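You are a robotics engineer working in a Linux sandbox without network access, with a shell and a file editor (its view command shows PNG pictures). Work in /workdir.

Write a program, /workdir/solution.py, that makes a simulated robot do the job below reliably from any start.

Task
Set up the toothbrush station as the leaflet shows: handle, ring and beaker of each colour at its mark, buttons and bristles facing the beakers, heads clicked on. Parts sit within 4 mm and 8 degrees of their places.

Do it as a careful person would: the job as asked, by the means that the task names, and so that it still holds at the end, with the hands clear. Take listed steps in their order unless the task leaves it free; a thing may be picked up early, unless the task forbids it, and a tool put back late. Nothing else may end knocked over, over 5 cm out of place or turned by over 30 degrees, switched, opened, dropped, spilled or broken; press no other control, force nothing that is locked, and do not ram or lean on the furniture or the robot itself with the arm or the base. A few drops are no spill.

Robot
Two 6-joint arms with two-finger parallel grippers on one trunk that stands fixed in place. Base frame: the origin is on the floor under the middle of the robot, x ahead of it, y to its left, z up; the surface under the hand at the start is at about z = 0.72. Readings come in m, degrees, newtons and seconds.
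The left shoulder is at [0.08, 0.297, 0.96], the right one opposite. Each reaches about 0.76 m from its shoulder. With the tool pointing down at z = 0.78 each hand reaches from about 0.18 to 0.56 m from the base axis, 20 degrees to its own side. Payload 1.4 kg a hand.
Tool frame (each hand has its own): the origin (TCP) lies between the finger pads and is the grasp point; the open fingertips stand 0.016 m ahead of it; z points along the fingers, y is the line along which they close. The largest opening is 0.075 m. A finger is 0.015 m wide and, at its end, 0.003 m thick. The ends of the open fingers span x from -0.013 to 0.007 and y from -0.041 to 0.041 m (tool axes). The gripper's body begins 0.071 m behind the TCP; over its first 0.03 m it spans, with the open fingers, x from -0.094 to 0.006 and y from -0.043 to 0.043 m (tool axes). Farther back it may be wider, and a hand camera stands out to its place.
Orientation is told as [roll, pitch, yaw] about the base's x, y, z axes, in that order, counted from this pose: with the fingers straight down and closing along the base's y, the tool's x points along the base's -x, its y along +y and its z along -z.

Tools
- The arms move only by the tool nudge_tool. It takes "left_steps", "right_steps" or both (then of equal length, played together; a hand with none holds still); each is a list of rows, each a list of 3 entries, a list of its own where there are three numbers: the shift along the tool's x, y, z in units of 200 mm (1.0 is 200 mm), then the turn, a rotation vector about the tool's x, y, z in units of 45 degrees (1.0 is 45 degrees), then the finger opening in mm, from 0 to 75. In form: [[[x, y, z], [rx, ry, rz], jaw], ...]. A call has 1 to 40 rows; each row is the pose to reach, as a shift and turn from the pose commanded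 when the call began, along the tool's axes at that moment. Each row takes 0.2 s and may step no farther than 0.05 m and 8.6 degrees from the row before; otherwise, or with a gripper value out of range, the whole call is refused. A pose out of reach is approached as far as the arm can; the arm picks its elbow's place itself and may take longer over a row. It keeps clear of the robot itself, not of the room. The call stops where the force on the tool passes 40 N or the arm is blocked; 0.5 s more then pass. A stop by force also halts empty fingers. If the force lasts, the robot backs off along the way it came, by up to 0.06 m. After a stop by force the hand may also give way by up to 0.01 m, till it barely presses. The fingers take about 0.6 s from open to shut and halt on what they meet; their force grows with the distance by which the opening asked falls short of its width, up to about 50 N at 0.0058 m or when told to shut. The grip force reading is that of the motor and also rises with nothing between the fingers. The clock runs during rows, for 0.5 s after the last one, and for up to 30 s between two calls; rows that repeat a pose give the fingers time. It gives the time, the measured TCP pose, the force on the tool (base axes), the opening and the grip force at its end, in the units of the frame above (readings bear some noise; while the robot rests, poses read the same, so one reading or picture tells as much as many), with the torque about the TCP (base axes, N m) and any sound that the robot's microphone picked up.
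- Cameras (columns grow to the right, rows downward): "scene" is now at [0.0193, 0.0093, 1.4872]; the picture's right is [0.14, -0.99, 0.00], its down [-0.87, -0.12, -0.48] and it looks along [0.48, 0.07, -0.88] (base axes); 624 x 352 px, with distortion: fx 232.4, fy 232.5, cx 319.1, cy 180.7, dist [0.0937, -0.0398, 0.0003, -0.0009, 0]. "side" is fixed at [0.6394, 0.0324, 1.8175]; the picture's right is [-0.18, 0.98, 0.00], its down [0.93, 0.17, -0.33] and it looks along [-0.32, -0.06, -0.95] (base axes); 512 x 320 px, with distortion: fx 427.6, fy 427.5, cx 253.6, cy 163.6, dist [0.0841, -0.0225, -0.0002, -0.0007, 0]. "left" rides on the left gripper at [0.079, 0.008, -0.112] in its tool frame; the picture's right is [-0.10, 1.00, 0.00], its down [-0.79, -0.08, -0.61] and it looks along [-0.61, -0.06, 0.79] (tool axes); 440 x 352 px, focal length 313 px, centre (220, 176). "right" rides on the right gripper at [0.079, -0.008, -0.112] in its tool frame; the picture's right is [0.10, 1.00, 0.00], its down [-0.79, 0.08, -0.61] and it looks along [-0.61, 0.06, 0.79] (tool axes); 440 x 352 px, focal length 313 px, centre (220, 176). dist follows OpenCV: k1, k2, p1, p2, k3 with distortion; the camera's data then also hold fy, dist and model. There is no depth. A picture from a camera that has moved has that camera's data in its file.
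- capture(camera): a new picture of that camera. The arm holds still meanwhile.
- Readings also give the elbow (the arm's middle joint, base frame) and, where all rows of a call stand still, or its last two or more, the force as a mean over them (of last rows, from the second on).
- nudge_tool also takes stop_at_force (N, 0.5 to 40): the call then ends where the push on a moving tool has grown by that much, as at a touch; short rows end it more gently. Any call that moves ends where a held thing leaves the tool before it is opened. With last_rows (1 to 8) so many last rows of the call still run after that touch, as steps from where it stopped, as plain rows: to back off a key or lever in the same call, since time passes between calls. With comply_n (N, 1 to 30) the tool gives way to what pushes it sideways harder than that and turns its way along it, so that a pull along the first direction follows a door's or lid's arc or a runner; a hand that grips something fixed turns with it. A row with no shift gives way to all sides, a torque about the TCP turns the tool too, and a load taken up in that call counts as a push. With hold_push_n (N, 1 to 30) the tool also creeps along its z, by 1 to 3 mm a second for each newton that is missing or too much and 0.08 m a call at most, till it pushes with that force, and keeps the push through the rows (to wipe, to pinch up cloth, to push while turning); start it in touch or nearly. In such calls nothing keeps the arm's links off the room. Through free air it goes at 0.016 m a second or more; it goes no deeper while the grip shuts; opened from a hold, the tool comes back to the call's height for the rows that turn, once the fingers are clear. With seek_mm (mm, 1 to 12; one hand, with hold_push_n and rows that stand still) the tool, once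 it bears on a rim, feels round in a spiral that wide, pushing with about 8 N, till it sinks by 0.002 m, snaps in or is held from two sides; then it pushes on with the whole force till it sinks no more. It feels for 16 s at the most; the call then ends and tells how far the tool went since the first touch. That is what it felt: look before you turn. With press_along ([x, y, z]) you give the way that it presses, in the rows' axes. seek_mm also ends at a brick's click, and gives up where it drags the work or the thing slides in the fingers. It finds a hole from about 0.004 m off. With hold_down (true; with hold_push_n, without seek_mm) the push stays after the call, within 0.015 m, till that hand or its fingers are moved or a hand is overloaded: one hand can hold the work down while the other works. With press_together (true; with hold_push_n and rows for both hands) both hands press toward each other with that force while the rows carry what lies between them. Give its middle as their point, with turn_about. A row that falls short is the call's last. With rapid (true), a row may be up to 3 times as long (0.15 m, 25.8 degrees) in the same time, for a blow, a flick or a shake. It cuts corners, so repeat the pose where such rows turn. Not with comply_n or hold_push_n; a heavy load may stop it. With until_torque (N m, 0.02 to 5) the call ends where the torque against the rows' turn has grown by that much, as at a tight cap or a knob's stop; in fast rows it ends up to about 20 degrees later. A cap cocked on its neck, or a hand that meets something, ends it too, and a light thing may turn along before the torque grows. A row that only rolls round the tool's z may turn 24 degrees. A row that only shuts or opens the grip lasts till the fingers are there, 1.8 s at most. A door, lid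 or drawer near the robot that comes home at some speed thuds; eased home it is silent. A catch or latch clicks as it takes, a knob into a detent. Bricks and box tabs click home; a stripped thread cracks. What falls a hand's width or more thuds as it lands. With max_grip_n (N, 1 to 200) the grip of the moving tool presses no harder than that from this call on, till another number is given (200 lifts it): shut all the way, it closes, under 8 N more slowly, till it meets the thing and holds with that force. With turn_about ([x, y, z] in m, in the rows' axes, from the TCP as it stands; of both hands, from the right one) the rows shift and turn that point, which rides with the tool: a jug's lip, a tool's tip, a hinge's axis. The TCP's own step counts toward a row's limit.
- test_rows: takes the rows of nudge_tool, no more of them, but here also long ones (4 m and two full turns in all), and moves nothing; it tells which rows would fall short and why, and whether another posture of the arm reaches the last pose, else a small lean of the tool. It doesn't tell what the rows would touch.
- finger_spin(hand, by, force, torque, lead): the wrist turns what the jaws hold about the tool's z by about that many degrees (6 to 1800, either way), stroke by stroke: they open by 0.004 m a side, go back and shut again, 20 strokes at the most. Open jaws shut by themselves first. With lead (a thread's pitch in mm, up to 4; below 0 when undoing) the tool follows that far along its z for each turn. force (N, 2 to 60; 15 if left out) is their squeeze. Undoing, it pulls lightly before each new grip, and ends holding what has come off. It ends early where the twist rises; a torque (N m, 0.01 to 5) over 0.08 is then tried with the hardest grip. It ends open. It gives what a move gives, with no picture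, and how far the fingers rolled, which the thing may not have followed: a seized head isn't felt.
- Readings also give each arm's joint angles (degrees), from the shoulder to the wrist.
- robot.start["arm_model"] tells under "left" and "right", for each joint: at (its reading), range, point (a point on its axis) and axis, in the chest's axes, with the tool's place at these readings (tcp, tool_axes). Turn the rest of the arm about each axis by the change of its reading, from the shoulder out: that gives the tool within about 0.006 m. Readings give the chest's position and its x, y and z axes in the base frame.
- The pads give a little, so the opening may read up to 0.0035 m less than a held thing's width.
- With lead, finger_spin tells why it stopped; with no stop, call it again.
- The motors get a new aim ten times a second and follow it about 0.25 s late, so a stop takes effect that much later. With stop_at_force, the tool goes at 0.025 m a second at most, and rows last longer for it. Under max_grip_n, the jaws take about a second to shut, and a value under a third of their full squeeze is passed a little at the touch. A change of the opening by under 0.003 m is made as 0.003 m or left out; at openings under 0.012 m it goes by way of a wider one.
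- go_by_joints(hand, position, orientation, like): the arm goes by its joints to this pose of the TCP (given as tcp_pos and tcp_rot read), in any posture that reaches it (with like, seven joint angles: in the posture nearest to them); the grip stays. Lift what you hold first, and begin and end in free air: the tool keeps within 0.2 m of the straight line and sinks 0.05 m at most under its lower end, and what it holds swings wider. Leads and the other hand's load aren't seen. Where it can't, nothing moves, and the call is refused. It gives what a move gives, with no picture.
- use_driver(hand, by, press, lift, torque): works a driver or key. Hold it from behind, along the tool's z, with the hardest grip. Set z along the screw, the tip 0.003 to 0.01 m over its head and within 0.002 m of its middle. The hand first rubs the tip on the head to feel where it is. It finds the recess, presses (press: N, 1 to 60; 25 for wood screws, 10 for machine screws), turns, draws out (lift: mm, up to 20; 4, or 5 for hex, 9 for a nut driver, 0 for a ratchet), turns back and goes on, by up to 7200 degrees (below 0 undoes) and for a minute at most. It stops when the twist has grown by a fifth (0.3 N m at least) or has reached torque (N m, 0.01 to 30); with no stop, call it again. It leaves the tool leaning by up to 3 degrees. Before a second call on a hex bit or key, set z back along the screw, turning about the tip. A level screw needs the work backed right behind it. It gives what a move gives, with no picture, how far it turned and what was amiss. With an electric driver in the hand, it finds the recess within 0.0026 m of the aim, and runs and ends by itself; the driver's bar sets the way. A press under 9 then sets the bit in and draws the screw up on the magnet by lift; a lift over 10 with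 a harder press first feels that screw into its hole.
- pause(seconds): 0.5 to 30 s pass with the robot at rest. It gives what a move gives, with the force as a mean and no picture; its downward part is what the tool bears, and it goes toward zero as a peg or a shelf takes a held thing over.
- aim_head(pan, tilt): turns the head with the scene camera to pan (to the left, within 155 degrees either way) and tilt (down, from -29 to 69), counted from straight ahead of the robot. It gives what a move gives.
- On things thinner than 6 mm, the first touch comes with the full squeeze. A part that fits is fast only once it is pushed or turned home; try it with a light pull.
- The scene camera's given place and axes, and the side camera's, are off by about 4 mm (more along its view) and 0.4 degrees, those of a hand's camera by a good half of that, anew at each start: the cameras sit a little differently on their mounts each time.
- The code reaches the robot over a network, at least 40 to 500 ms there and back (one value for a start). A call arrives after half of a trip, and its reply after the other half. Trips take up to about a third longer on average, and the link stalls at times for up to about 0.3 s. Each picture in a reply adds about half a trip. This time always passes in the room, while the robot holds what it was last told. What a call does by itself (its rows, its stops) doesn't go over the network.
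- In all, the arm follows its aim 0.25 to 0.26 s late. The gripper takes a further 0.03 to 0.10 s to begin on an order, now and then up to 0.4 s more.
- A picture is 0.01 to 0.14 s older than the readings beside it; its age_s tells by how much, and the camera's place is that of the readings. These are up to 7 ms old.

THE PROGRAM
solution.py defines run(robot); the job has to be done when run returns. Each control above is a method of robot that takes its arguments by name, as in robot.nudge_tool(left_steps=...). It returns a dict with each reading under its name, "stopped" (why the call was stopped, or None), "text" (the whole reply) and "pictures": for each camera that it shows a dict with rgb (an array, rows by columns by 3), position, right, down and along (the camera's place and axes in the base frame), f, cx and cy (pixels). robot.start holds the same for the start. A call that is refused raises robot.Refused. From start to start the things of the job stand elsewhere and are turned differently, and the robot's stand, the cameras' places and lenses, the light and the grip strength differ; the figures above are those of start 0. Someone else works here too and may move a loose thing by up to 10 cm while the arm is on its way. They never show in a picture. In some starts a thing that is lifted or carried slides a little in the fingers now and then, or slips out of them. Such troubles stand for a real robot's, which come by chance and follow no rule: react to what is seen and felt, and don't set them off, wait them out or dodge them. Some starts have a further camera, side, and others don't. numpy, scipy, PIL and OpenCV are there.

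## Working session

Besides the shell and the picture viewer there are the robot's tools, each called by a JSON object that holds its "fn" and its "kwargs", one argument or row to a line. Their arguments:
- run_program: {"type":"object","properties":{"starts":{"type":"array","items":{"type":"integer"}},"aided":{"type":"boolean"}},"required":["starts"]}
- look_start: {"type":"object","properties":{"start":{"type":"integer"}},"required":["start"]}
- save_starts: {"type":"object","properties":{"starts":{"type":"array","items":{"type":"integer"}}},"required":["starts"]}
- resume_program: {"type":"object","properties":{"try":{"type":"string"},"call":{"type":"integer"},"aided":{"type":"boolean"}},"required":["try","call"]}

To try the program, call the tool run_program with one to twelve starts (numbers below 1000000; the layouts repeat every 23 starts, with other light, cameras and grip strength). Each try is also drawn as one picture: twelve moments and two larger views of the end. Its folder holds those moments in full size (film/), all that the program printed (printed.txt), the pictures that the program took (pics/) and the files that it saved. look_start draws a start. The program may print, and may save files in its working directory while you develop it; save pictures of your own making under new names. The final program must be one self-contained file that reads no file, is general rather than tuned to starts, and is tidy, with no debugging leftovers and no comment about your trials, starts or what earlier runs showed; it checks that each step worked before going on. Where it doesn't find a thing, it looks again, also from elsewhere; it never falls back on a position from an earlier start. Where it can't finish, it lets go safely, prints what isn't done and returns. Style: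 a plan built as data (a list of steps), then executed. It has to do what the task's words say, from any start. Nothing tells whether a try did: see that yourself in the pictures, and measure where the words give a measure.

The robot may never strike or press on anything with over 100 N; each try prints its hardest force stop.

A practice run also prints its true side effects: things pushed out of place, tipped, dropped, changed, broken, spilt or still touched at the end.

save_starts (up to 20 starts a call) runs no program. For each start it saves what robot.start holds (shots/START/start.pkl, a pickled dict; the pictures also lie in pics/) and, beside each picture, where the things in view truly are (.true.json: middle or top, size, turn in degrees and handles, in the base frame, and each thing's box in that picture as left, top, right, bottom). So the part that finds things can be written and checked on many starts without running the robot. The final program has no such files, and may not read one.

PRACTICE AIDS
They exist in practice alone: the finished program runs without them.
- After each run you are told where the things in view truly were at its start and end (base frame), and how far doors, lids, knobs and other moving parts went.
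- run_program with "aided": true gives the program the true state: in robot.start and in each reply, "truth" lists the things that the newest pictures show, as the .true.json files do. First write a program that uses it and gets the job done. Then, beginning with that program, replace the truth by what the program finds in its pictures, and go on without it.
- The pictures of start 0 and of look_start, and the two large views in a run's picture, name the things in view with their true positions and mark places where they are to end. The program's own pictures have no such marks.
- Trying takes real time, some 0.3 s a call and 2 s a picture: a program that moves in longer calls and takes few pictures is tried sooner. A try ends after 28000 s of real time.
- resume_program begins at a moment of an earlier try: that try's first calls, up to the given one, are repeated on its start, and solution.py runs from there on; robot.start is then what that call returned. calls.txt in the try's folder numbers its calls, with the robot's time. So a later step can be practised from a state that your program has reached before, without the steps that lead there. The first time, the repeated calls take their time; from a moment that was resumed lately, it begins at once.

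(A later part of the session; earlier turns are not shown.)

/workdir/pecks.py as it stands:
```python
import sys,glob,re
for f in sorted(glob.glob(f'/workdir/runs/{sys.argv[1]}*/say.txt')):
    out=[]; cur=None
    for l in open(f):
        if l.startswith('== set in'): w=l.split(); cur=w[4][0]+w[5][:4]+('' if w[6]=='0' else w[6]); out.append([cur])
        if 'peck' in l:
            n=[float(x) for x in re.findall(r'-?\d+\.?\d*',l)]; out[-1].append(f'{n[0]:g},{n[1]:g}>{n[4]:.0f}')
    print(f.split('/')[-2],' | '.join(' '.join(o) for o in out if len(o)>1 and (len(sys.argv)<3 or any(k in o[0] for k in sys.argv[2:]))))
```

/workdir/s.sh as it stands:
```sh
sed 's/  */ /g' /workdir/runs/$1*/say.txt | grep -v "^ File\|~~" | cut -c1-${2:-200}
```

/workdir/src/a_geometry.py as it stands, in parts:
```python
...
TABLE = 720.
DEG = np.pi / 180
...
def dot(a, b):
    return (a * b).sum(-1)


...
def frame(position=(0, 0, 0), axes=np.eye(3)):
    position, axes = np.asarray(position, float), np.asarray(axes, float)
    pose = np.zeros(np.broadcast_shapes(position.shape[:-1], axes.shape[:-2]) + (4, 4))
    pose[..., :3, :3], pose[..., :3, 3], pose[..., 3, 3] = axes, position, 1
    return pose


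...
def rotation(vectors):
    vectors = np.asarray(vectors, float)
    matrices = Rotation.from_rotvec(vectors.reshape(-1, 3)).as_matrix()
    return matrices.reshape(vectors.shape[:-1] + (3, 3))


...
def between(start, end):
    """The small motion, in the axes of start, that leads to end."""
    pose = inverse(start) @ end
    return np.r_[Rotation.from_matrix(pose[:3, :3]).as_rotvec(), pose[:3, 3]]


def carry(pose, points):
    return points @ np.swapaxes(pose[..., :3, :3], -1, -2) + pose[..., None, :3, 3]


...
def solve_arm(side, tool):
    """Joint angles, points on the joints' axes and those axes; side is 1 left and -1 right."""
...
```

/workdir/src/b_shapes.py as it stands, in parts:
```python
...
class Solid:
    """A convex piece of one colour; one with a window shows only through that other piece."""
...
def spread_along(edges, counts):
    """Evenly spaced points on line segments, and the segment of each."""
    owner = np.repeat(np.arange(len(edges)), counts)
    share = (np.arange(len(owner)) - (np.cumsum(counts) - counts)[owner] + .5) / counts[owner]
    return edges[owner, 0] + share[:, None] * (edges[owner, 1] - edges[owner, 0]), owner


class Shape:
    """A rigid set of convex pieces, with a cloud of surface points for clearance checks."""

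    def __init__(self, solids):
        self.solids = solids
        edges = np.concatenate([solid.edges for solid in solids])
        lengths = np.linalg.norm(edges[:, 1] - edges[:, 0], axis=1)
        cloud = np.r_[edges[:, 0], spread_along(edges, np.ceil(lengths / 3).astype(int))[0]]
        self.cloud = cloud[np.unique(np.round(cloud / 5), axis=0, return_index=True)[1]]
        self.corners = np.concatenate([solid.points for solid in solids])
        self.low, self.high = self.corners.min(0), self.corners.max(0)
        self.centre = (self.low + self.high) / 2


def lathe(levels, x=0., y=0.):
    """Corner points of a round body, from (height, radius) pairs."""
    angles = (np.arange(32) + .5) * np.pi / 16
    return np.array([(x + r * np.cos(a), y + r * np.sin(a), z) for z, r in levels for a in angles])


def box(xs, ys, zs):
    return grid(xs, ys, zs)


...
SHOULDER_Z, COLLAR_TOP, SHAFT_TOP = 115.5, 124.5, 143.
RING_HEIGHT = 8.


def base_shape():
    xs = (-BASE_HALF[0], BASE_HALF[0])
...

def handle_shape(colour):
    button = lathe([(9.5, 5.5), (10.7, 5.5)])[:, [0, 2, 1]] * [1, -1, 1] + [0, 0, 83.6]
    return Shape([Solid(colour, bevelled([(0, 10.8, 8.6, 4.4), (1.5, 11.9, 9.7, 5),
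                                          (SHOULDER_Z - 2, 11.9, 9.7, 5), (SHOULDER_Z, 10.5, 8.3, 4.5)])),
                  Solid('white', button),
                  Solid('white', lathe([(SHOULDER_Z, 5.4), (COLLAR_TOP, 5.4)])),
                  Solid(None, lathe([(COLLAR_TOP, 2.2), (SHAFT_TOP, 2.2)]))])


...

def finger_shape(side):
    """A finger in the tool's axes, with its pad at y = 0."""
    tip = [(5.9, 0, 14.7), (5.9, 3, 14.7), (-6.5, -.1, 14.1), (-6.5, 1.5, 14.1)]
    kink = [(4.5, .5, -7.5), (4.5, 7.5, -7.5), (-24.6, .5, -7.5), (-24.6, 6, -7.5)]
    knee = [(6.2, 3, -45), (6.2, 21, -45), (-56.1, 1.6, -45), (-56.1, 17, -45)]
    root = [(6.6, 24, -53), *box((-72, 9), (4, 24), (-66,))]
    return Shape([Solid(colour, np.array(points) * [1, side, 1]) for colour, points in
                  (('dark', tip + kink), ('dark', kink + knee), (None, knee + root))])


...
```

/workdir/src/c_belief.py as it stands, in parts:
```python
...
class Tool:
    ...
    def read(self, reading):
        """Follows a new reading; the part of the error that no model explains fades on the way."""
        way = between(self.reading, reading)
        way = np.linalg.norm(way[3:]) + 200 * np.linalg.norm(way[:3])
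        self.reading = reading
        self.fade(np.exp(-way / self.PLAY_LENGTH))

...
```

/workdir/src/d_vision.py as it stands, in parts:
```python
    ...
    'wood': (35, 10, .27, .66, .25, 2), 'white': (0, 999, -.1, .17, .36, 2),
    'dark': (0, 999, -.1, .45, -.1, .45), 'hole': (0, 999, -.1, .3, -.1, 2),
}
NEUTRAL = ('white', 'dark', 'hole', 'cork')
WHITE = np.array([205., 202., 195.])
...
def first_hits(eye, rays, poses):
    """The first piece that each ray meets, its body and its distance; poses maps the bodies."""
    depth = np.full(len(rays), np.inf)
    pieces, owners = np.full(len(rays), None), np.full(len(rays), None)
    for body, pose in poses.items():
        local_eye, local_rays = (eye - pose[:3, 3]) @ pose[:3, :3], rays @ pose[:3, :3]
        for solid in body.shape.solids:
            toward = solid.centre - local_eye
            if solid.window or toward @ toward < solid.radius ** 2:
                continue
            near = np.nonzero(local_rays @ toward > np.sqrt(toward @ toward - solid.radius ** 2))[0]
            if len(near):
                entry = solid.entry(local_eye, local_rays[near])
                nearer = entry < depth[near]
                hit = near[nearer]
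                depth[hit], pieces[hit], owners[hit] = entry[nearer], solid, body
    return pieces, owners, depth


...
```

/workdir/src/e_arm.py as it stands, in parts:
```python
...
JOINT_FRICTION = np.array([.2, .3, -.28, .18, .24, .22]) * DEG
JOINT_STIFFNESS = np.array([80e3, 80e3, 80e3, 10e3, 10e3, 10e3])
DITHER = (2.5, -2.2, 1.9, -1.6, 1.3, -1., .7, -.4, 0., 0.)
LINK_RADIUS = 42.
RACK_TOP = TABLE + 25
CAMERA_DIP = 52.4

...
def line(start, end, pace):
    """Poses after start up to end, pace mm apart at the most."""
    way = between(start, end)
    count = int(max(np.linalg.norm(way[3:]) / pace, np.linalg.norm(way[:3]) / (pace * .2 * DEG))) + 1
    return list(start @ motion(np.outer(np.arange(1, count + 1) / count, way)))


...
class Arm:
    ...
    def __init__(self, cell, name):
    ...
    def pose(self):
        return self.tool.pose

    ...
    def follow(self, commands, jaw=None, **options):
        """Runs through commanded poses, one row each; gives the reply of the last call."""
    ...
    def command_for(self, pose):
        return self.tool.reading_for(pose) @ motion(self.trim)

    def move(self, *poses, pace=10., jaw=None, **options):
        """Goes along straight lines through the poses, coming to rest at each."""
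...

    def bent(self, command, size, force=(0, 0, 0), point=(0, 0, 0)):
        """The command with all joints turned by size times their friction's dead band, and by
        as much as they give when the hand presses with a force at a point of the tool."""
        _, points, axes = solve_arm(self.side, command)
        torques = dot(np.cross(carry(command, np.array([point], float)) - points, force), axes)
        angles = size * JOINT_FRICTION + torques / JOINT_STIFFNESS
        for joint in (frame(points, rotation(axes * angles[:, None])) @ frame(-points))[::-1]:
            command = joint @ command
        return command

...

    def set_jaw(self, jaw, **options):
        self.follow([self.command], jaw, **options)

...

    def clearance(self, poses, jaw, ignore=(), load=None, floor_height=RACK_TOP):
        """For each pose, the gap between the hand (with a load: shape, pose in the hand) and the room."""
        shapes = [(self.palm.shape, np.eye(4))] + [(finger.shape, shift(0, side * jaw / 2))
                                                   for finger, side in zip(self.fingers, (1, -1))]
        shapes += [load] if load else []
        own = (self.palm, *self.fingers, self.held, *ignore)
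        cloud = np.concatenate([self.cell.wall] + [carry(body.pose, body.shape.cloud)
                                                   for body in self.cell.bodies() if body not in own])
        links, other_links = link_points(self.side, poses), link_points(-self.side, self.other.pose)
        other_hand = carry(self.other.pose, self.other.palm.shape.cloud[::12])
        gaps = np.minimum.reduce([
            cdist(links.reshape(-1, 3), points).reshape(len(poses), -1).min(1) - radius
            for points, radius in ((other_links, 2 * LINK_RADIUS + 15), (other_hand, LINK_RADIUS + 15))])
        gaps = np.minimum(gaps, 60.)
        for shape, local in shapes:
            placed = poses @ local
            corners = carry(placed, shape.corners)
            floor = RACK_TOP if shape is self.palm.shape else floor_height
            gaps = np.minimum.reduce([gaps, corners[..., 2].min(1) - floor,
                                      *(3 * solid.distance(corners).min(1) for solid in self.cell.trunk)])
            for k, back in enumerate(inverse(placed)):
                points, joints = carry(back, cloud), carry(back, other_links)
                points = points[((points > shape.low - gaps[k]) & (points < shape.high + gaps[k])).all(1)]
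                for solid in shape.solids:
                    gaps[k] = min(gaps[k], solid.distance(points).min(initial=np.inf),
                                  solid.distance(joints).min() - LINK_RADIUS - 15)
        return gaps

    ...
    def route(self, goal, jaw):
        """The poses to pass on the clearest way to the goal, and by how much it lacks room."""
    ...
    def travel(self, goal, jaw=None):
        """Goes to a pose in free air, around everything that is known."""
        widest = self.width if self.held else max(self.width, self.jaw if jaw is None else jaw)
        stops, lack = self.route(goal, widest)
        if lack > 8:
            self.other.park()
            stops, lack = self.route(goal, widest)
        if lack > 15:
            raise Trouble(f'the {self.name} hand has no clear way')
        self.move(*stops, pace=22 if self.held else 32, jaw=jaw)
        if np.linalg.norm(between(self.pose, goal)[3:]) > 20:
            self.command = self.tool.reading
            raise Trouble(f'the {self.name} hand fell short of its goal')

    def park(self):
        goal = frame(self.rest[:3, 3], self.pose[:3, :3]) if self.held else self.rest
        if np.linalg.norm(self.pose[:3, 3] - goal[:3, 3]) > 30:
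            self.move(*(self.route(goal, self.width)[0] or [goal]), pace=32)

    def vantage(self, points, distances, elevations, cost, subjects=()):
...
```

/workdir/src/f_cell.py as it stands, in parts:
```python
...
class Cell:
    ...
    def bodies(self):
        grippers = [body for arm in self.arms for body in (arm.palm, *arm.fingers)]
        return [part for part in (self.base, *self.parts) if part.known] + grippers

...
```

```bash
cd /workdir && sh s.sh 021_start0 170 | sed -n 231,330p; cat runs/022_start13/say.txt | cut -c1-200 | head -60
```

```text
 #281 v92 L: blue handle n72 0.90 x0 d0.3; pink handle n84 0.79 x1 d0.3; blue head n105 0.93 x1 d0.2
 #283 v93 R: blue handle n43 0.91 x0 d0.1; pink handle n28 0.82 x0 d0.1; blue head n15 0.87 x1 d0.7
 above [-0.3 -0. 20.1] rot [-0. -0.1 -0. ]
 peck [0. 0.] -> [ 0.6 2.9 12.2] [0. 0. 0.7]
 down [ 1.2 6.1 10.9] [ 0.4 -0.8 4.6]
 push 6 [0.3 3.8 3.4] [ 1. -0. 0.1] [1.2 0.2 8. ]
 push 10 [-0.6 2.4 1.7] [0.7 0. 0. ] [ 0.5 -0.2 10.8]
 #289 SOUND ['heard: snap']
 push 13 [-1.1 -1. -3.4] [-0.3 0.4 0.3] [-1.1 -0.4 11.4]
 eased [-0.5 1.5 -1. ] [ 0.9 -0.8 -0.1]
 #293 v94 R: blue handle n39 0.79 x0 d0.1; pink handle n29 0.72 x0 d0.1; blue head n73 0.83 x3 d0.9
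 left [-0.5 -0.2 -1.5] rot [-1.7 0.3 1.1]
== set in the pink head 0 626s
 grasp 13 36 110.0 0.0
 #295 v95 L: pink head n101 0.92 x2 d0.6
 #298 v96 L: pink head n126 0.71 x9 d1.9
 miss [-0.6 -0.8 0.1] width 12.5 14.20640448295228
 #302 v97 L: pink head n102 0.80 x3 d0.9
 vantage 88.0 260.0 12.0 0.0
 #304 v98 R: blue handle n27 1.00 x0 d0.4; pink handle n30 0.83 x1 d0.3; green handle n26 0.62 x1/n25 0.84 x3 d0.5
 #306 v99 L: base n104 1.00 x1 d0.9; blue handle n86 0.99 x1 d0.3; pink handle n91 0.91 x0 d0.1; green handle n86 0.95 x8 d0.7; pink head n100 0.78 x0 d0.1
 #309 v100 L: blue handle n70 0.83 x1 d0.8; pink handle n67 0.91 x0 d0.2; green handle n42 0.81 x1 d0.3; pink head n99 0.80 x0 d0.1
 #311 v101 R: blue handle n27 1.00 x0 d0.3; pink handle n29 0.90 x0 d0.1; green handle n27 0.56 x0/n25 0.88 x2 d0.8
 above [ 0.3 -1.1 18.9] rot [-0.1 0. -0.2]
 peck [0. 0.] -> [ 1.6 5.9 17.3] [-0.3 0.1 1.8]
 #315 v102 R: base n101 1.00 x1 d0.5; blue handle n27 1.00 x1 d0.4; pink handle n29 0.93 x1 d0.3; green handle n26 0.88 x1 d0.6
 above [ 0.7 0.1 20.3] rot [-0. 0. 0.1]
 peck [0. 0.] -> [ 1.7 6.4 17. ] [ 1.1 -0.1 3.1]
 #319 v103 R: base n101 1.00 x1 d0.4; blue handle n27 1.00 x1 d0.4; pink handle n29 0.93 x1 d0.4; green handle n24 0.79 x0 d0.5; pink head n10 0.29 x0/n23 0.80 x18 d18.6
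 above [ 0.2 -1.1 19.3] rot [-0.2 -0. 0. ]
 peck [ 0. -1.] -> [ 0.7 -1.1 9.6] [-0.9 1.3 1.4]
 down [ 0.3 -0.3 -0.7] [ 0.1 0.3 -0.3]
 push 6 [-2.3 -5.3 -8. ] [-1.1 0.6 -0.2] [ 0.4 -0.6 3.5]
 push 10 [-2.1 -5.9 -8.5] [-1.2 0.6 -0.1] [ 0.1 -0.5 7.3]
 push 13 [-2.5 -5.1 -9.1] [-1.4 0.8 -0. ] [ 0.2 -0.8 11.3]
 push 16 [-3.3 -5.2 -9.6] [-1.3 0.9 0. ] [-0.6 -0.4 13.1]
 push 19 [ -3.3 -6.2 -10.3] [-1.4 0.8 0.1] [-1.2 0.6 16.5]
 push 22 [ -3.8 -6.6 -10.7] [-1.3 1. -0. ] [-0.3 0.4 18.5]
 eased [-0.7 -0.7 -0.7] [ 1.5 -0.1 -1.1]
! set in the pink head the pink head does not go home #330
== set in the pink head 1 714s
 vantage 88.0 260.0 12.0 0.0
 #332 v104 R: blue handle n27 1.00 x0 d0.3; pink handle n30 0.90 x0 d0.1; green handle n25 0.88 x0 d0.2; pink head MISS n21 0.60 x0/n39 0.68 x10 d13.4
 #334 v105 L: blue handle n74 0.93 x2 d1.1; pink handle n76 0.88 x1 d0.4; green handle n63 0.62 x2/n60 0.93 x7 d0.9; pink head n130 0.67 x6/n88 0.54 x21 d18.2
 #337 v106 L: blue handle n34 0.97 x1 d0.8; pink handle n36 0.78 x1 d0.3; green handle n21 0.62 x0/n23 0.65 x0 d0.2; pink head n115 0.70 x0 d0.4
 #339 v107 R: base n103 0.95 x0 d0.2; blue handle n27 1.00 x1 d0.5; pink handle n31 0.87 x1 d0.3; green handle n27 0.67 x3/n26 0.77 x5 d0.7; pink head MISS n23 0.59 x0/n3
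 above [ 0. -0.7 19.3] rot [-0.1 0.1 -0. ]
 peck [0. 0.] -> [-0.5 0.4 8.1] [ 0.6 -0.7 0.9]
 down [-1. 0.8 0.1] [-0.4 0.4 0. ]
 push 6 [-3.2 -3. -6.4] [-0.8 0.6 0.2] [-2. 1.1 3.7]
 push 10 [-2.5 -2.9 -7.2] [-0.7 0.3 0. ] [ 0.5 -1.4 7.4]
 push 13 [-2.8 -3.4 -7.8] [-0.8 0.5 0.1] [ 0.7 0. 10.6]
 push 16 [-4.6 -3. -8.7] [-0.7 0.8 0.2] [-0.6 -0.3 12.3]
 push 19 [-5.2 -2.2 -9.5] [-0.6 1.1 0.4] [ 0. 1.2 15.3]
 push 22 [ -4.6 -1.7 -11. ] [-0.6 1.1 0.5] [-0.8 1.3 17.4]
 eased [-1. 0.1 -0.5] [-0.6 0.9 -0.6]
! set in the pink head the pink head does not go home #350
== set in the pink head 2 761s
 vantage 80.0 300.0 12.0 18.0
 #352 v108 R: base n141 0.99 x2 d1.2; pink handle n24 0.71 x0 d0.2; green handle n32 0.84 x2 d0.5; pink head MISS n22 0.39 x0/n21 0.71 x22 d21.3
 #354 v109 L: blue handle n75 0.95 x1 d0.8; pink handle n79 0.94 x1 d0.6; green handle n62 0.87 x1 d0.7; pink head n123 0.71 x0 d0.2
 #357 v110 L: blue handle n31 0.97 x1 d0.7; pink handle n35 0.80 x0 d0.3; green handle n13 0.62 x1/n14 0.50 x0 d0.6; pink head n115 0.67 x0/n89 0.56 x16 d13.7
 #359 v111 R: base n140 0.99 x0 d0.2; pink handle n23 0.74 x0 d0.1; green handle n30 0.83 x0 d0.2; pink head MISS n25 0.44 x2/n28 0.56 x16 d13.6
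 above [-0.3 -0.4 19.7] rot [-0. -0.1 -0. ]
 peck [0. 0.] -> [0.8 0.4 7.8] [ 5.2 -3.4 -1.2]
 down [ 0.3 0.2 -0.5] [-0.7 0.3 0. ]
 push 6 [-2.1 -4.2 -7.1] [-0.8 0.3 0.3] [-0.8 1.4 4.6]
 push 10 [-2. -4.3 -8.1] [-1.1 0.5 0.2] [-0.6 1. 7.1]
 push 13 [-2.7 -4.3 -8.6] [-1. 0.6 0. ] [-1.2 0.7 9.6]
 push 16 [-3.7 -4.9 -9.1] [-1.3 0.9 0.2] [-1.2 0.3 13.5]
 push 19 [ -4.3 -4.9 -10.1] [-1.5 1.1 0. ] [-1. 1.1 15.7]
 push 22 [ -5. -4.4 -10.6] [-1.2 1.1 0.3] [ 0.7 0.3 18.2]
 eased [ 0.2 -0.9 -2.8] [ 1.1 -0.3 -0.1]
! set in the pink head the pink head does not go home #370
== set in the pink head 3 808s
 vantage 88.0 300.0 20.0 0.0
 #372 v112 R: base n175 0.98 x1 d0.5; blue handle n22 1.00 x3 d0.6; pink handle n32 0.94 x1 d0.5; green handle n30 0.70 x0 d0.3; pink head MISS n21 0.09 x0/n17 0.69 x13 d
 #374 v113 L: blue handle n77 0.99 x1 d1.0; pink handle n77 0.86 x0 d0.2; green handle n65 0.89 x0 d0.3; pink head n123 0.71 x1 d0.2
 #377 v114 L: blue handle n36 0.97 x1 d0.7; pink handle n35 0.77 x0 d0.1; green handle n16 0.62 x0/n7 0.00 x6 d2.6; pink head n116 0.65 x0/n95 0.52 x14 d14.5
 #379 v115 R: base n174 0.97 x0 d0.4; blue handle n22 1.00 x1 d0.3; pink handle n32 1.00 x1 d0.3; green handle n30 0.93 x0 d0.2; pink head MISS n21 0.24 x1/n12 1.00 x8 d1
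 above [-0.1 1.3 19.6] rot [ 0.1 0.2 -0. ]
 peck [0. 0.] -> [-0.4 -0.7 7.7] [-1.3 0.6 -0.6]
 down [-0.5 -0.1 -0.6] [-0.1 0.5 -0.5]
 push 6 [-1.9 -4.5 -6.9] [-0.8 0.4 -0. ] [ 0. -0.4 4.4]
 push 10 [-2.4 -4.7 -7.7] [-1.1 0.3 -0. ] [-0.7 -0.1 6.8]
 push 13 [-2.5 -4.6 -8.2] [-1.1 0.6 -0.1] [ 0.3 0.6 11. ]
 push 16 [-3.2 -5.4 -9. ] [-1.1 0.7 0.1] [ 0.5 0.5 13. ]
 push 19 [-4.1 -4.9 -9.7] [-1. 0.8 0.1] [-1. 0.4 14.9]
 push 22 [ -4.4 -3.8 -10.5] [-1. 1.1 0.2] [-1.1 1.1 18.3]
 eased [-0.8 -0.9 -1.3] [-0.6 1.5 -0.1]
! set in the pink head the pink head does not go home #390
== set in the pink head 4 855s
 vantage 88.0 260.0 12.0 0.0
 #392 v116 R: blue handle n27 1.00 x2 d1.4; pink handle n29 0.86 x0 d0.4; green handle n28 0.75 x1 d0.5; pink head n23 0.71 x0 d0.6
 #394 v117 L: blue handle n77 0.95 x1 d0.7; pink handle n76 0.84 x0 d0.3; green handle n68 0.90 x0 d0.3; pink head n127 0.71 x0 d0.0
 #397 v118 L: blue handle n35 0.97 x2 d0.9; pink handle n35 0.80 x0 d0.2; green handle n19 0.79 x0 d0.2; pink head n112 0.66 x0/n99 0.46 x25 d16.1
 #399 v119 R: blue handle n27 1.00 x0 d0.1; pink handle n30 0.87 x0 d0.3; green handle n27 0.78 x0 d0.1; pink head MISS n21 0.42 x0/n31 0.71 x2 d6.1
 above [ 0.2 0. 19.1] rot [ 0. -0. 0.]
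 peck [0. 0.] -> [-0.2 -0.1 8.1] [-0.4 1.2 -0.6]
 down [0. 0.4 0.2] [-1.1 0.3 -0.3]
touch lag 18 0.3 [-6.9  8.1 11.8] [ 420.3 -100.3  733.5] None 
big 6 lag 52 8.4 [-0.9 -0.8  6. ] [419.2 -99.4 733.1] None 
big 10 lag 85 13.9 [-0.5  1.9  7.4] [417.3 -99.6 732. ] None 
   #8 STOPPED stopped in row 14 (left hand): the arm was blocked (hand on something outside); the commanded pose is now the measured one
big 14 lag 0 0.0 [ 0.1 -0.2 -2. ] [ 424.1 -104.4  738.5] stopped in row 14 (left hand): the arm was blocked (hand on something outside); the commanded pose is now the measured one 
touch lag 14 2.5 [-7.1  8.2 11.4] [419.1 -99.4 733.7] None 
small 4.0 lag 24 3.2 [-0.5  0.2  3.4] [418.3 -99.  733.6] None 
small 5.5 lag 37 5.5 [0.7 0.4 4.6] [418.3 -98.6 733.1] None 
small 7.0 lag 50 8.1 [0.8 0.7 5.9] [418.2 -97.9 732.7] None 
small 8.5 lag 63 10.1 [ 0.2 -0.9  7.1] [417.5 -98.  732.4] None 
small 10.0 lag 75 12.2 [1.2 0.  9.2] [416.8 -97.4 731.5] None 
   #19 STOPPED stopped in row 9 (left hand): the arm was blocked (hand on something outside); the commanded pose is now the measured one
small 11.5 lag 0 0.0 [ 0.3 -0.4 -0.4] [ 422.1 -102.9  737.6] stopped in row 9 (left hand): the arm was blocked (hand on something outside); the commanded pose is now the measured one 
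touch lag 13 2.0 [-6.7  7.1 11.6] [ 420.2 -100.6  733.5] None 
   #25 STOPPED stopped in row 40 (left hand): the arm was blocked (hand on something outside); the commanded pose is now the measured one
once 22 lag 0 0.0 [-0.9  0.   0.1] [ 421.4 -101.7  735.4] stopped in row 40 (left hand): the arm was blocked (hand on something outside); the commanded pose is now the measured one 
touch lag 13 2.7 [-5.6  5.5 11.6] [ 419.3 -100.1  733.5] None 
pre 8 lag 59 9.5 [ 1.2 -0.6  5.2] [417.4 -99.  732.2] None 
   #32 STOPPED stopped in row 15 (left hand): the arm was blocked (hand on something outside); the commanded pose is now the measured one
hold 12 lag 0 0.0 [ 0.6 -0.4 -1.8] [ 420.6 -102.5  738.5] stopped in row 15 (left hand): the arm was blocked (hand on something outside); the commanded pose is now the measured one 0]]|head pan, tilt:
hold 16 lag 11 3.2 [-0.3  1.8 21.4] [413.  -94.9 741.6] None 0.0, -110.0]|chest position: [-0.0001, -0.0001, 0.9599]|chest axes: [[1.0, 0.0, 0.0003], [0.0, 1.0, 0.0], [-0.0003, 0.0, 1.0]]|head pan, ti
hold 20 lag 14 4.9 [-2.4  2.9 29. ] [412.  -94.2 745.6] None , -110.0]|chest position: [-0.0002, 0.0, 0.9599]|chest axes: [[1.0, 0.0, 0.0004], [0.0, 1.0, -0.0001], [-0.0004, 0.0001, 1.0]]|head pan, ti
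time_s: 126.4
left_tcp_pos: [0.412, -0.0942, 0.7456]
left_tcp_rot: [-2.8, -60.3, -42.8]
left_contact_force: [-2.4, 2.9, 29.0]
left_mean force: [-1.94, 2.86, 27.68]
left_torque: [3.5, 3.53, -0.13]
left_width: 0.0
left_finger_force: 40.4
left_joint angles: [48.7, 50.9, 0.0, 115.4, -46.7, 92.3, 2.9]
left_elbow: [0.2081, 0.1309, 1.1261]
right_tcp_pos: [0.3292, -0.4002, 1.0292]
right_tcp_rot: [0.0, -24.8, -10.4]
right_contact_force: [0.3, 0.5, -0.5]
right_mean force: [-0.12, 0.07, -0.02]
right_torque: [-0.02, 0.03, -0.02]
right_width: 0.0751
right_finger_force: 0.1
right_joint angles: [-21.6, -8.8, 0.0, 102.2, 62.3, 85.3, -10.2]
right_elbow: [0.0409, -0.292, 1.221]
left joints allow a turn about the tool's z of: [120.0, -110.0]
chest position: [-0.0002, 0.0, 0.9599]
chest axes: [[1.0, 0.0, 0.0004], [0.0, 1.0, -0.0001], [-0.0004, 0.0001, 1.0]]
head pan, tilt: [5.5, 59.3]
stops so far: 4
real 83s cpu 1s
```

```bash
cd /workdir && python3 pecks.py 021; for s in 0 7 13; do grep -a "^!" runs/021_start$s/say.txt | cut -c1-120 | uniq -c | head -30; echo; done
```

```text
021_start0 bhand 0,0>24 0,0>24 0,-1>17 | phand 0,0>24 0,0>23 0,-1>16 | ghand 0,0>16 | yhand 0,0>16 | bring 0,0>17 | pring 0,0>17 | pring1 0,0>17 | gring 0,0>16 | yring 0,0>17 | bhead 0,0>12 | phead 0,0>17 0,0>17 0,-1>10 | phead1 0,0>8 | phead2 0,0>8 | phead3 0,0>8 | phead4 0,0>8 | ghead 0,0>13 | yhead 0,0>18 0,0>18 0,-1>18 1.2,0>18 -1.2,0>12 | mdisp 0,0>18 | odisp 0,0>16 | bbeak 0,0>-0 | pbeak 0,0>0 | gbeak 0,0>0 | ybeak 0,0>-0
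021_start13 bhand 0,0>25 0,0>25 0,-1>25 1.2,0>25 -1.2,0>25 0,1.2>25 1.3,-1.5>17 | phand 0,0>16 | ghand 0,0>17 | yhand 0,0>17 | bring 0,0>20 | pring 0,0>16 | gring 0,0>18 | yring 0,0>17 | yring1 0,0>20 | yring2 0,0>20 | bhead 0,0>9 | bhead1 0,0>10 | bhead2 0,0>8 | bhead3 0,0>8 | bhead4 0,0>9 | phead 0,0>12 | ghead 0,0>12 | ghead1 0,0>10 | ghead2 0,0>10 | ghead3 0,0>28 0,0>28 0,-1>23 1.2,0>23 -1.2,0>22 0,1.2>22 1.3,-1.5>22 -1.3,-1.5>21
021_start3 bring3 0,0>23 0,0>20 | bring4 0,0>18 | gring 0,0>17 | yring 0,0>15 | yring1 0,0>16 | yring2 0,0>15 | bhead 0,0>13 | ghead 0,0>12 | yhead 0,0>13 | mdisp2 0,0>24 0,0>25 0,-1>12 | odisp 0,0>24 0,0>25 0,-1>24 1.2,0>24 -1.2,0>12 | bbeak 0,0>1
021_start7 bhand 0,0>24 0,0>24 0,-1>15 | phand 0,0>24 0,0>24 0,-1>18 | ghand 0,0>18 | yhand 0,0>19 | bring 0,0>17 | pring 0,0>16 | gring 0,0>16 | yring1 0,0>14 | bhead1 0,0>8 | bhead2 0,0>11 | bhead3 0,0>9 | phead 0,0>13 | yhead 0,0>12 | yhead1 0,0>7 | yhead2 0,0>18 0,0>17 0,-1>11 | yhead3 0,0>9 | yhead4 0,0>12 | mdisp 0,0>16 | odisp 0,0>14 | bbeak1 0,0>-1 | pbeak 0,0>2 | gbeak 0,0>0 | ybeak 0,0>0
      1 ! set in the pink ring the pink ring does not go home #198
      1 ! set in the pink head the pink head does not go home #330
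      1 ! set in the pink head the pink head does not go home #350
      1 ! set in the pink head the pink head does not go home #370
      1 ! set in the pink head the pink head does not go home #390
      1 ! set in the pink head the pink head does not go home #409
      1 ! set in the sand timer the fingers missed the sand timer #543
      1 ! set in the sand timer the fingers missed the sand timer #555
      1 ! set in the sand timer the fingers missed the sand timer #566
      1 ! set in the sand timer the fingers missed the sand timer #577
      1 ! set in the sand timer the fingers missed the sand timer #587

      1 ! set in the yellow ring the fingers missed the yellow ring #261
      1 ! set in the blue head the blue handle is no longer where it was #304
      1 ! set in the blue head the blue head does not go home #333
      1 ! set in the blue head the blue head does not go home #352
      1 ! set in the blue head the blue head does not go home #372
      1 ! set in the blue head the blue handle is no longer where it was #374
      1 ! set in the green head the green head is no longer where it was #414
      4 ! set in the green head the left hand has no clear way #417
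      1 ! set in the yellow head the yellow head does not go home #442
      1 ! set in the yellow head the yellow head does not go home #459
      1 ! set in the yellow head the yellow head does not go home #484
      1 ! set in the yellow head the yellow head does not go home #501
      1 ! set in the yellow head the yellow head does not go home #518
      1 ! set in the sand timer the fingers missed the sand timer #583
      1 ! set in the sand timer the fingers missed the sand timer #595
      1 ! set in the sand timer the fingers missed the sand timer #607
      1 ! set in the sand timer the fingers missed the sand timer #619
      1 ! set in the sand timer the fingers missed the sand timer #631
      1 ! set in the blue beaker the left hand fell short of its goal #643

      1 ! set in the yellow ring the yellow ring does not go home #267
      1 ! set in the yellow ring the yellow ring does not go home #284
      1 ! set in the blue head the blue head does not go home #329
      1 ! set in the blue head the blue head does not go home #347
      1 ! set in the blue head the blue head does not go home #364
      1 ! set in the blue head the blue head does not go home #382
      1 ! set in the blue head the blue head does not go home #399
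      1 ! set in the green head the green head does not go home #457
      1 ! set in the green head the green head does not go home #473
      1 ! set in the green head the green head does not go home #489
      1 ! set in the green head the green head does not go in #529
      1 ! set in the green head the green handle is no longer where it was #531
      1 ! set in the yellow head the left hand fell short of its goal #542
      1 ! set in the yellow head the left hand fell short of its goal #543
      1 ! set in the yellow head the left hand fell short of its goal #544
      1 ! set in the yellow head the left hand fell short of its goal #545
      1 ! set in the yellow head the left hand fell short of its goal #546
      1 ! set in the mint dispenser the left hand fell short of its goal #557
      1 ! set in the mint dispenser the left hand fell short of its goal #558
      1 ! set in the mint dispenser the left hand fell short of its goal #559
      1 ! set in the mint dispenser the left hand fell short of its goal #560
      1 ! set in the mint dispenser the left hand fell short of its goal #561
      1 ! set in the orange dispenser the left hand fell short of its goal #575
      1 ! set in the orange dispenser the left hand fell short of its goal #576
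      1 ! set in the orange dispenser the left hand fell short of its goal #577
      1 ! set in the orange dispenser the left hand fell short of its goal #578
      1 ! set in the orange dispenser the left hand fell short of its goal #579
      1 ! set in the sand timer the sand timer is no longer where it was #586
      1 ! set in the sand timer the fingers missed the sand timer #598
      1 ! set in the sand timer the sand timer is no longer where it was #603
```

```bash
cd /workdir && cp -r src src_021 && python3 - <<'EOF'
import re
def sub(f,a,b,n=1):
    s=open('src/'+f).read(); assert s.count(a)>=1,(f,a); open('src/'+f,'w').write(s.replace(a,b) if n==0 else s.replace(a,b,n))
# shapes
sub('b_shapes.py','''    def __init__(self, solids):
        self.solids = solids''','''    def __init__(self, solids, grain=5.):
        self.solids = solids''')
sub('b_shapes.py','''        cloud = np.r_[edges[:, 0], spread_along(edges, np.ceil(lengths / 3).astype(int))[0]]
        self.cloud = cloud[np.unique(np.round(cloud / 5), axis=0, return_index=True)[1]]''','''        cloud = np.r_[edges[:, 0], spread_along(edges, np.ceil(lengths / 3).astype(int))[0]]
        self.cloud = cloud[np.unique(np.round(cloud / grain), axis=0, return_index=True)[1]]''')
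sub('b_shapes.py','''RING_HEIGHT = 8.
''','''RING_HEIGHT = 8.
TRAY_HALF, TRAY_FLOOR, LIP_TOP, LIP_WIDTH, RACK_TOP = (131., 146.), 5., 10.3, 2.5, 27.
RACK_Y, RACK_HALF = (90., 98.), (116., 105.)
''')
sub('b_shapes.py','''def handle_shape(colour):''','''def tray_shape(hand):
    """The left tray (0) has a rack, a row of pegs and a row of studs; the right one a rack."""
    (x, y), lip = TRAY_HALF, (0, LIP_TOP)
    solids = [Solid('tray', box((LIP_WIDTH - x, x - LIP_WIDTH), (LIP_WIDTH - y, y - LIP_WIDTH),
                                (0, TRAY_FLOOR))),
              Solid('tray', box((-RACK_HALF[hand], RACK_HALF[hand]),
                                (RACK_Y[hand] - 20, RACK_Y[hand] + 20), (TRAY_FLOOR, RACK_TOP)))]
    for side in (-1, 1):
        solids += [Solid('tray', box((side * x, side * (x - LIP_WIDTH)), (3 - y, y - 3), lip)),
                   Solid('tray', box((3 - x, x - 3), (side * y, side * (y - LIP_WIDTH)), lip))]
    for across in (-93, -31, 31, 93) if hand == 0 else ():
        solids += [Solid(None, lathe([(TRAY_FLOOR, r), (TRAY_FLOOR + h, r)], across, along)[::4])
                   for along, r, h in ((-90, 4, 4), (-5, 1.6, 14))]
    return Shape(solids, grain=2.)


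def handle_shape(colour):''')
sub('b_shapes.py','''    tip = [(5.9, 0, 14.7), (5.9, 3, 14.7), (-6.5, -.1, 14.1), (-6.5, 1.5, 14.1)]
    kink = [(4.5, .5, -7.5), (4.5, 7.5, -7.5), (-24.6, .5, -7.5), (-24.6, 6, -7.5)]
    knee = [(6.2, 3, -45), (6.2, 21, -45), (-56.1, 1.6, -45), (-56.1, 17, -45)]''','''    tip = [(6.2, 0, 14.4), (6.3, 3.2, 14.4), (-5, 0, 14.6), (-5.25, 1.9, 14.6)]
    kink = [(6.6, .2, -7.5), (4.9, 7.6, -7.5), (-23.8, .3, -7.5), (-25.9, 4.5, -7.5)]
    knee = [(6.8, 3.9, -45), (5.4, 22.4, -45), (-55.9, 2.45, -45), (-56.2, 23.2, -45)]''')
sub('b_shapes.py','''def finger_shape(side):''','''FINGERTIP = np.array([6.2, 0., 14.4])


def finger_shape(side):''')
# vision
sub('d_vision.py',"""    'dark': (0, 999, -.1, .45, -.1, .45), 'hole': (0, 999, -.1, .3, -.1, 2),
""","""    'dark': (0, 999, -.1, .45, -.1, .45), 'hole': (0, 999, -.1, .3, -.1, 2),
    'tray': (204, 22, .14, .5, .1, 2),
""")
sub('d_vision.py','''            if solid.window or toward @ toward < solid.radius ** 2:
                continue
            near = np.nonzero(local_rays @ toward > np.sqrt(toward @ toward - solid.radius ** 2))[0]
            if len(near):''','''            tangent = toward @ toward - solid.radius ** 2
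            near = np.nonzero(local_rays @ toward > (np.sqrt(tangent) if tangent > 0 else -np.inf))[0]
            if len(near) and not solid.window:''')
# arm
sub('e_arm.py','RACK_TOP = TABLE + 25\n','CLUTTER_TOP = TABLE + 25\nMOST_TRIM = np.array([1.5 * DEG] * 3 + [6.] * 3)\n')
sub('e_arm.py','floor_height=RACK_TOP','floor_height=CLUTTER_TOP')
sub('e_arm.py','floor = RACK_TOP if','floor = CLUTTER_TOP if')
s=open('src/e_arm.py').read()
a=s.index('    def bent(self'); b=s.index('    def set_jaw')
s=s[:a]+'''    def bent(self, command, angles):
        """The command with the joints turned on by these angles."""
        _, points, axes = solve_arm(self.side, command)
        for joint in (frame(points, rotation(axes * angles[:, None])) @ frame(-points))[::-1]:
            command = joint @ command
        return command

    def pressing(self, pose, force, point):
        """The command for pressing with a force at a point of the tool: the soft joints give."""
        command = self.command_for(pose)
        _, points, axes = solve_arm(self.side, command)
        torques = dot(np.cross(carry(command, np.array([point], float)) - points, force), axes)
        return self.bent(command, torques / JOINT_STIFFNESS)

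    def dither(self, commands, fade=DITHER[-5:]):
        """Runs through commands with a shake that keeps the joints free, and fades at the end."""
        sizes = [1.2 * (-1) ** k for k in range(len(commands))] + list(fade)
        return self.follow([self.bent(command, size * JOINT_FRICTION)
                            for command, size in zip(commands + commands[-1:] * len(fade), sizes)])

    def creep(self, *stops, pace=1.5):
        """Goes slowly through commanded poses."""
        stops = (self.command, *stops)
        return self.dither([pose for start, end in zip(stops, stops[1:]) for pose in line(start, end, pace)])

    def settle(self, pose):
        """Comes to rest at a nearby pose in free air, and learns the trim from a small miss."""
        self.dither(line(self.command, self.command_for(pose), 8), DITHER)
        miss = between(self.pose, pose)
        distance = np.linalg.norm(miss[3:])
        if distance < 8:
            self.trim = np.clip(self.trim + miss * np.clip(distance / 2, .5, .9), -MOST_TRIM, MOST_TRIM)

    def off(self, pose):
        """How far the hand is from a pose."""
        return np.linalg.norm(between(self.pose, pose)[3:])

'''+s[b:]
open('src/e_arm.py','w').write(s)
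sub('e_arm.py','''        cloud = np.concatenate([self.cell.wall] + [carry(body.pose, body.shape.cloud)
                                                   for body in self.cell.bodies() if body not in own])
''','''        cloud = self.cell.cloud(own)
''')
sub('e_arm.py','if np.linalg.norm(between(self.pose, goal)[3:]) > 20:','if self.off(goal) > 20:')
sub('e_arm.py','''    def park(self):
        goal = frame(self.rest[:3, 3], self.pose[:3, :3]) if self.held else self.rest
        if np.linalg.norm(self.pose[:3, 3] - goal[:3, 3]) > 30:
            self.move(*(self.route(goal, self.width)[0] or [goal]), pace=32)
''','''    def retire(self, goal):
        """Goes to a pose high up by the clearest way that there is."""
        if self.off(goal) > 30:
            self.move(*(self.route(goal, self.width)[0] or [goal]), pace=22 if self.held else 32)

    def park(self):
        self.retire(frame(self.rest[:3, 3], self.pose[:3, :3]) if self.held else self.rest)
''')
EOF
grep -n "bent\|creep\|settle" src/*.py | grep -v "^src/e_arm"
```

```text
src/c_belief.py:91:    """Where a hand truly is: its reading, bent by joint offsets, sag and the stand's error."""
src/g_work.py:112:    arm.settle(goal(), tries=1)
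src/g_work.py:115:        arm.settle(goal(), tries=1)
src/g_work.py:180:        arm.settle(self.goal(depth + 7), tries=1)
src/g_work.py:189:            arm.settle(self.goal(*above), tries=1)
src/g_work.py:192:                arm.settle(self.goal(*above), tries=1)
src/g_work.py:195:            arm.creep(*[self.goal(*stop) for stop in way if low_side.any()],
src/g_work.py:205:        arm.creep(self.goal(-2), pace=2)
src/g_work.py:208:            reply = arm.creep(self.goal(-1), pace=4, force=-force * UP, point=self.part.local[:3, 3])
src/g_work.py:213:        arm.creep(self.goal(max(self.rise[2], 0) - 1), pace=5)
src/h_base.py:98:    arm.settle(base.pose @ grip.local)
src/h_base.py:105:        raised = [arm.bent(arm.command_for(shift(z=grip.lift) @ pose @ hand), 0, load, centre)
src/h_base.py:110:        arm.creep(lag @ route[count - 1] @ hand, pace=3)
src/h_base.py:111:        arm.creep(shift(z=TABLE - base.pose[2, 3]) @ upright(base.pose) @ hand, pace=3)
src/i_plan.py:63:    arm.creep(arm.grasp.origin, pace=3)
```

```bash
cd /workdir && cat sim.py t17.py; grep -a "" runs/021_start3/say.txt | head -40 | cut -c1-180
```

```text
# offline kinematic run of the planners on the saved layouts
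from dev import *
import dev, traceback
LAY=pickle.load(open('layouts.pkl','rb'))
VERB=[False]; CUR=[0]
def say(*a):
    if VERB[0]: print(*a)
    if 'vantage' in a[0] and 'sim' in sys.argv[0]: CUR[0].trace[-1]+=' [%d %d %d %d]'%a[1:]
dev.say=say
class Fake:
    def __init__(s,k):
        s.start=pickle.load(open(f'shots/{k}/start.pkl','rb')); s.rep={x:v for x,v in s.start.items() if x!='pictures'}; s.t=0; s.pics=0; s.grip={}; s.trace=[]
    def nudge_tool(s,**a):
        for n in('left','right'):
            if n+'_steps' not in a: continue
            arm=[x for x in s.cell.arms if x.name==n][0]; P0=arm.reading_in(s.rep); last=P0
            for r in a[n+'_steps']:
                P=P0@motion(np.r_[np.array(r[1])*45*DEG,np.array(r[0])*200]); w=between(last,P); last=P
                assert np.linalg.norm(w[3:])<50 and np.linalg.norm(w[:3])<8.6*DEG,('row too long',w)
            s.t+=.2*len(a[n+'_steps'])+.8
            s.rep[n+'_tcp_pos']=P[:3,3]/1000; s.rep[n+'_tcp_rot']=Rotation.from_matrix((P@FINGERS_DOWN)[:3,:3]).as_euler('xyz',degrees=True)
            s.rep[n+'_width']=(r[2] if r[2]>0 else s.grip.get(n,0))/1000
        return dict(s.rep,stopped=None,text='click')
def make(k,base=None):
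    R=Fake(k); c=Cell(R); R.cell=c; CUR[0]=R; T=LAY[k]
    for p in [c.base]+c.parts:
        t=[t for n,t in T.items() if p.kind in n and p.colour in n]
        if p.kind=='head':
            h=c.part('handle',p.colour); p.local=frame((hx-92,y0+222+62*BRUSH_COLOURS.index(p.colour),725))@turn(-90)
        else: t=t[0]; p.local=frame([t['centre'][0]*1e3,t['centre'][1]*1e3,t['foot_top_z'][0]*1e3])@turn(t['yaw'])
        p.known=True
        if p.name=='yellow handle':
            hs=[c.part('handle',x).pose[:3,3] for x in BRUSH_COLOURS]; hx=np.median([h[0] for h in hs]); y0=round((np.mean([h[1] for h in hs])-315)/50)*50
    if base is not None: c.base.local=frame((*base[:2],720))@turn(base[2])
    X,Y=np.meshgrid(*c.map_axes,indexing='ij'); c.hx,c.y0=hx,y0
    bare=np.uint8((X>hx-265)&~((abs(Y-y0)>178)&(abs(Y-y0)<456)&(X>hx-237)&(X<hx+62))&~((abs(Y-y0+50)<215)&(X>hx+85+(160+y0-Y)*.16))&(X<hx+330))
    loc=carry(inverse(c.base.pose),np.c_[X.ravel(),Y.ravel(),X.ravel()*0+720]); bare|=(abs(loc[:,:2])<BASE_HALF+8).all(1).reshape(X.shape)
    c.room=MAP_CELL*(cv2.distanceTransform(bare,cv2.DIST_L2,5)-cv2.distanceTransform(1-bare,cv2.DIST_L2,5))
    far=(bare*X).max(0); c.wall=np.array([(x+10,y,z) for x,y in zip(far[::2],c.map_axes[1][::2]) for z in TABLE+np.arange(0,300,15) if x>500])
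    def look(arm,*parts): R.pics+=1; return {p:True for p in (c.base,*parts)}
    c.look=look; c.observe=lambda *a:True; c.view=None
    return c,R
_pg=dev.plan_grasp
def pg(cell,arm,part):
    g=_pg(cell,arm,part); cell.robot.grip[arm.name]=g.width; cell.robot.trace.append(f'{part.colour[:1]}{part.kind[:4]} t{g.tilt} y{g.yaw:.0f}>{g.yaw+g.twist:.0f}'); return g
dev.plan_grasp=pg
if __name__=='__main__':
  for k in map(int,sys.argv[1:]):
    c,R=make(k); t0=time.process_time()
    for a in c.arms: a.park()
    for part in c.parts:
        arm=c.arms[KINDS[part.kind].hand]
        try: pick(c,arm,part); place(c,arm,part)
        except Trouble as e:
            print('  !',k,part.name,e); arm.held=None; arm.jaw=75
        part.restart(holder_of(c,part)[0],holder_of(c,part)[1],spread(sigmas(1,1,1,1))); part.placed=True
    print(k,f'{R.t:.0f}s {R.pics} pics cpu {time.process_time()-t0:.0f}',' | '.join(R.trace))
from sim import *
import sim
_c=dev.choose_base_grip
def cg(cell,route):
    r=_c(cell,route); cell.robot.grip[r[0].name]=r[1].width; k=[i for i,g in enumerate(BASE_GRIPS) if g is r[1]][0]
    cell.robot.trace.append(f'{r[0].name[0]} g{k} {r[2]}/{len(route)} room {cell.room_at(carry(route,BASE_RIM)).min():.0f} -> {route[r[2]-1][:2,3].round()} {heading(route[r[2]-1]):.0f}'); return r
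dev.choose_base_grip=cg
for k in map(int,sys.argv[1:]):
    c,R=make(k); t0=time.process_time(); R.trace.append(f'{c.base.pose[:2,3].round()} {heading(c.base.pose):.0f} hx{c.hx:.0f} y{c.y0} ease {comfort(c,c.base.pose[None])[0]:.0f}')
    for a in c.arms: a.park()
    try: arrange_base(c)
    except Trouble as e: print('  !',k,e)
    print(k,' | '.join(x.split(' [')[0] if False else x for x in R.trace),f'ease {comfort(c,c.base.pose[None])[0]:.0f} cpu {time.process_time()-t0:.0f}')
== find the base 0 0s
overview True [530.6  55.3 720. ] 60 err [-1.4 10.3  0. ]
   vantage -24.0 320.0 55.0 0.0
 #6 v1 L: base n856 0.82 x3 d18.7
   vantage 16.0 320.0 45.0 0.0
    + finger n102 0.98 x2 d2.6; finger n106 0.98 x9 d5.8
 #8 v2 L: base n744 0.85 x1 d1.4
   vantage 40.0 320.0 45.0 0.0
    + finger n108 0.96 x1 d0.3; finger n111 0.99 x1 d0.1
 #11 v3 R: base n748 0.89 x1 d7.6
   vantage 0.0 320.0 45.0 0.0
    + finger n100 0.98 x1 d0.8; finger n101 0.99 x1 d0.5
 #13 v4 R: base n760 0.86 x0 d1.4
== find the parts 0 30s
   vantage 8.0 340.0 55.0 0.0
    + finger n100 0.97 x1 d0.1; finger n101 0.99 x1 d0.2
 #16 v5 L: base MISS n184 0.40 x20/n179 0.40 x8 d23.2
    found blue handle [622.4 340.9 725. ] -93 err [ 2.4  6.9 -0. ]
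    found pink handle [624.8 466.4 724.6] -92 err [ 4.8  8.4 -0.4]
    found green handle [625.  278.6 723.9] -93 err [ 5.   6.6 -1.1]
    found yellow handle [625.8 403.9 723.7] -86 err [ 5.8  7.9 -1.3]
    found blue ring [403.1 426.9 723.7] -80 err [ 3.1  6.9 -1.3]
    found pink ring [487.1 268.6 723.9] -87 err [ 4.1  6.6 -1.1]
    found green ring [494.9 457.8 723.6] -96 err [ 3.9  7.8 -1.4]
    found yellow ring [414.7 334.4 723.9] -92 err [ 3.7  6.4 -1.1]
    found blue head [528.7 340.9 724.6] -92 
    found pink head [528.6 403.1 724.4] -90 
    found green head [528.8 278.9 724.7] -90 
    found yellow head [528.4 465.7 724.3] -88 
   vantage 8.0 340.0 55.0 0.0
 #19 v6 R: base n315 0.85 x1 d4.1
    found orange dispenser [ 631.5 -184.   723.4] -97 err [ 8.5  8.  -1.6]
    found sand timer [ 625.7 -260.1  724.3] -91 err [ 4.7  6.9 -0.7]
    found blue beaker [ 532.8 -312.5  724.9] -89 err [ 6.8  6.5 -0.1]
    found pink beaker [ 439.5 -200.1  726.8] -92 err [5.5 5.9 1.8]
    found green beaker [ 534.4 -201.8  726. ] -107 err [5.4 7.2 1. ]
   vantage 8.0 340.0 55.0 0.0
 #21 v7 R: orange dispenser n23 0.91 x0 d1.3; sand timer n23 0.61 x0/n23 0.65 x0 d1.1; blue beaker MISS n37 0.46 x1/n38 0.50 x0 d1.8; pink beaker n66 0.98 x1 d0.5; green beaker n44
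   vantage 8.0 340.0 55.0 0.0
 #23 v8 R: base n156 0.76 x4 d3.1; orange dispenser n63 0.97 x1 d0.2; sand timer n37 0.94 x1 d0.6; blue beaker n90 0.99 x1 d1.5; pink beaker n28 1.00 x2 d0.7; green beaker n85 0.98
```

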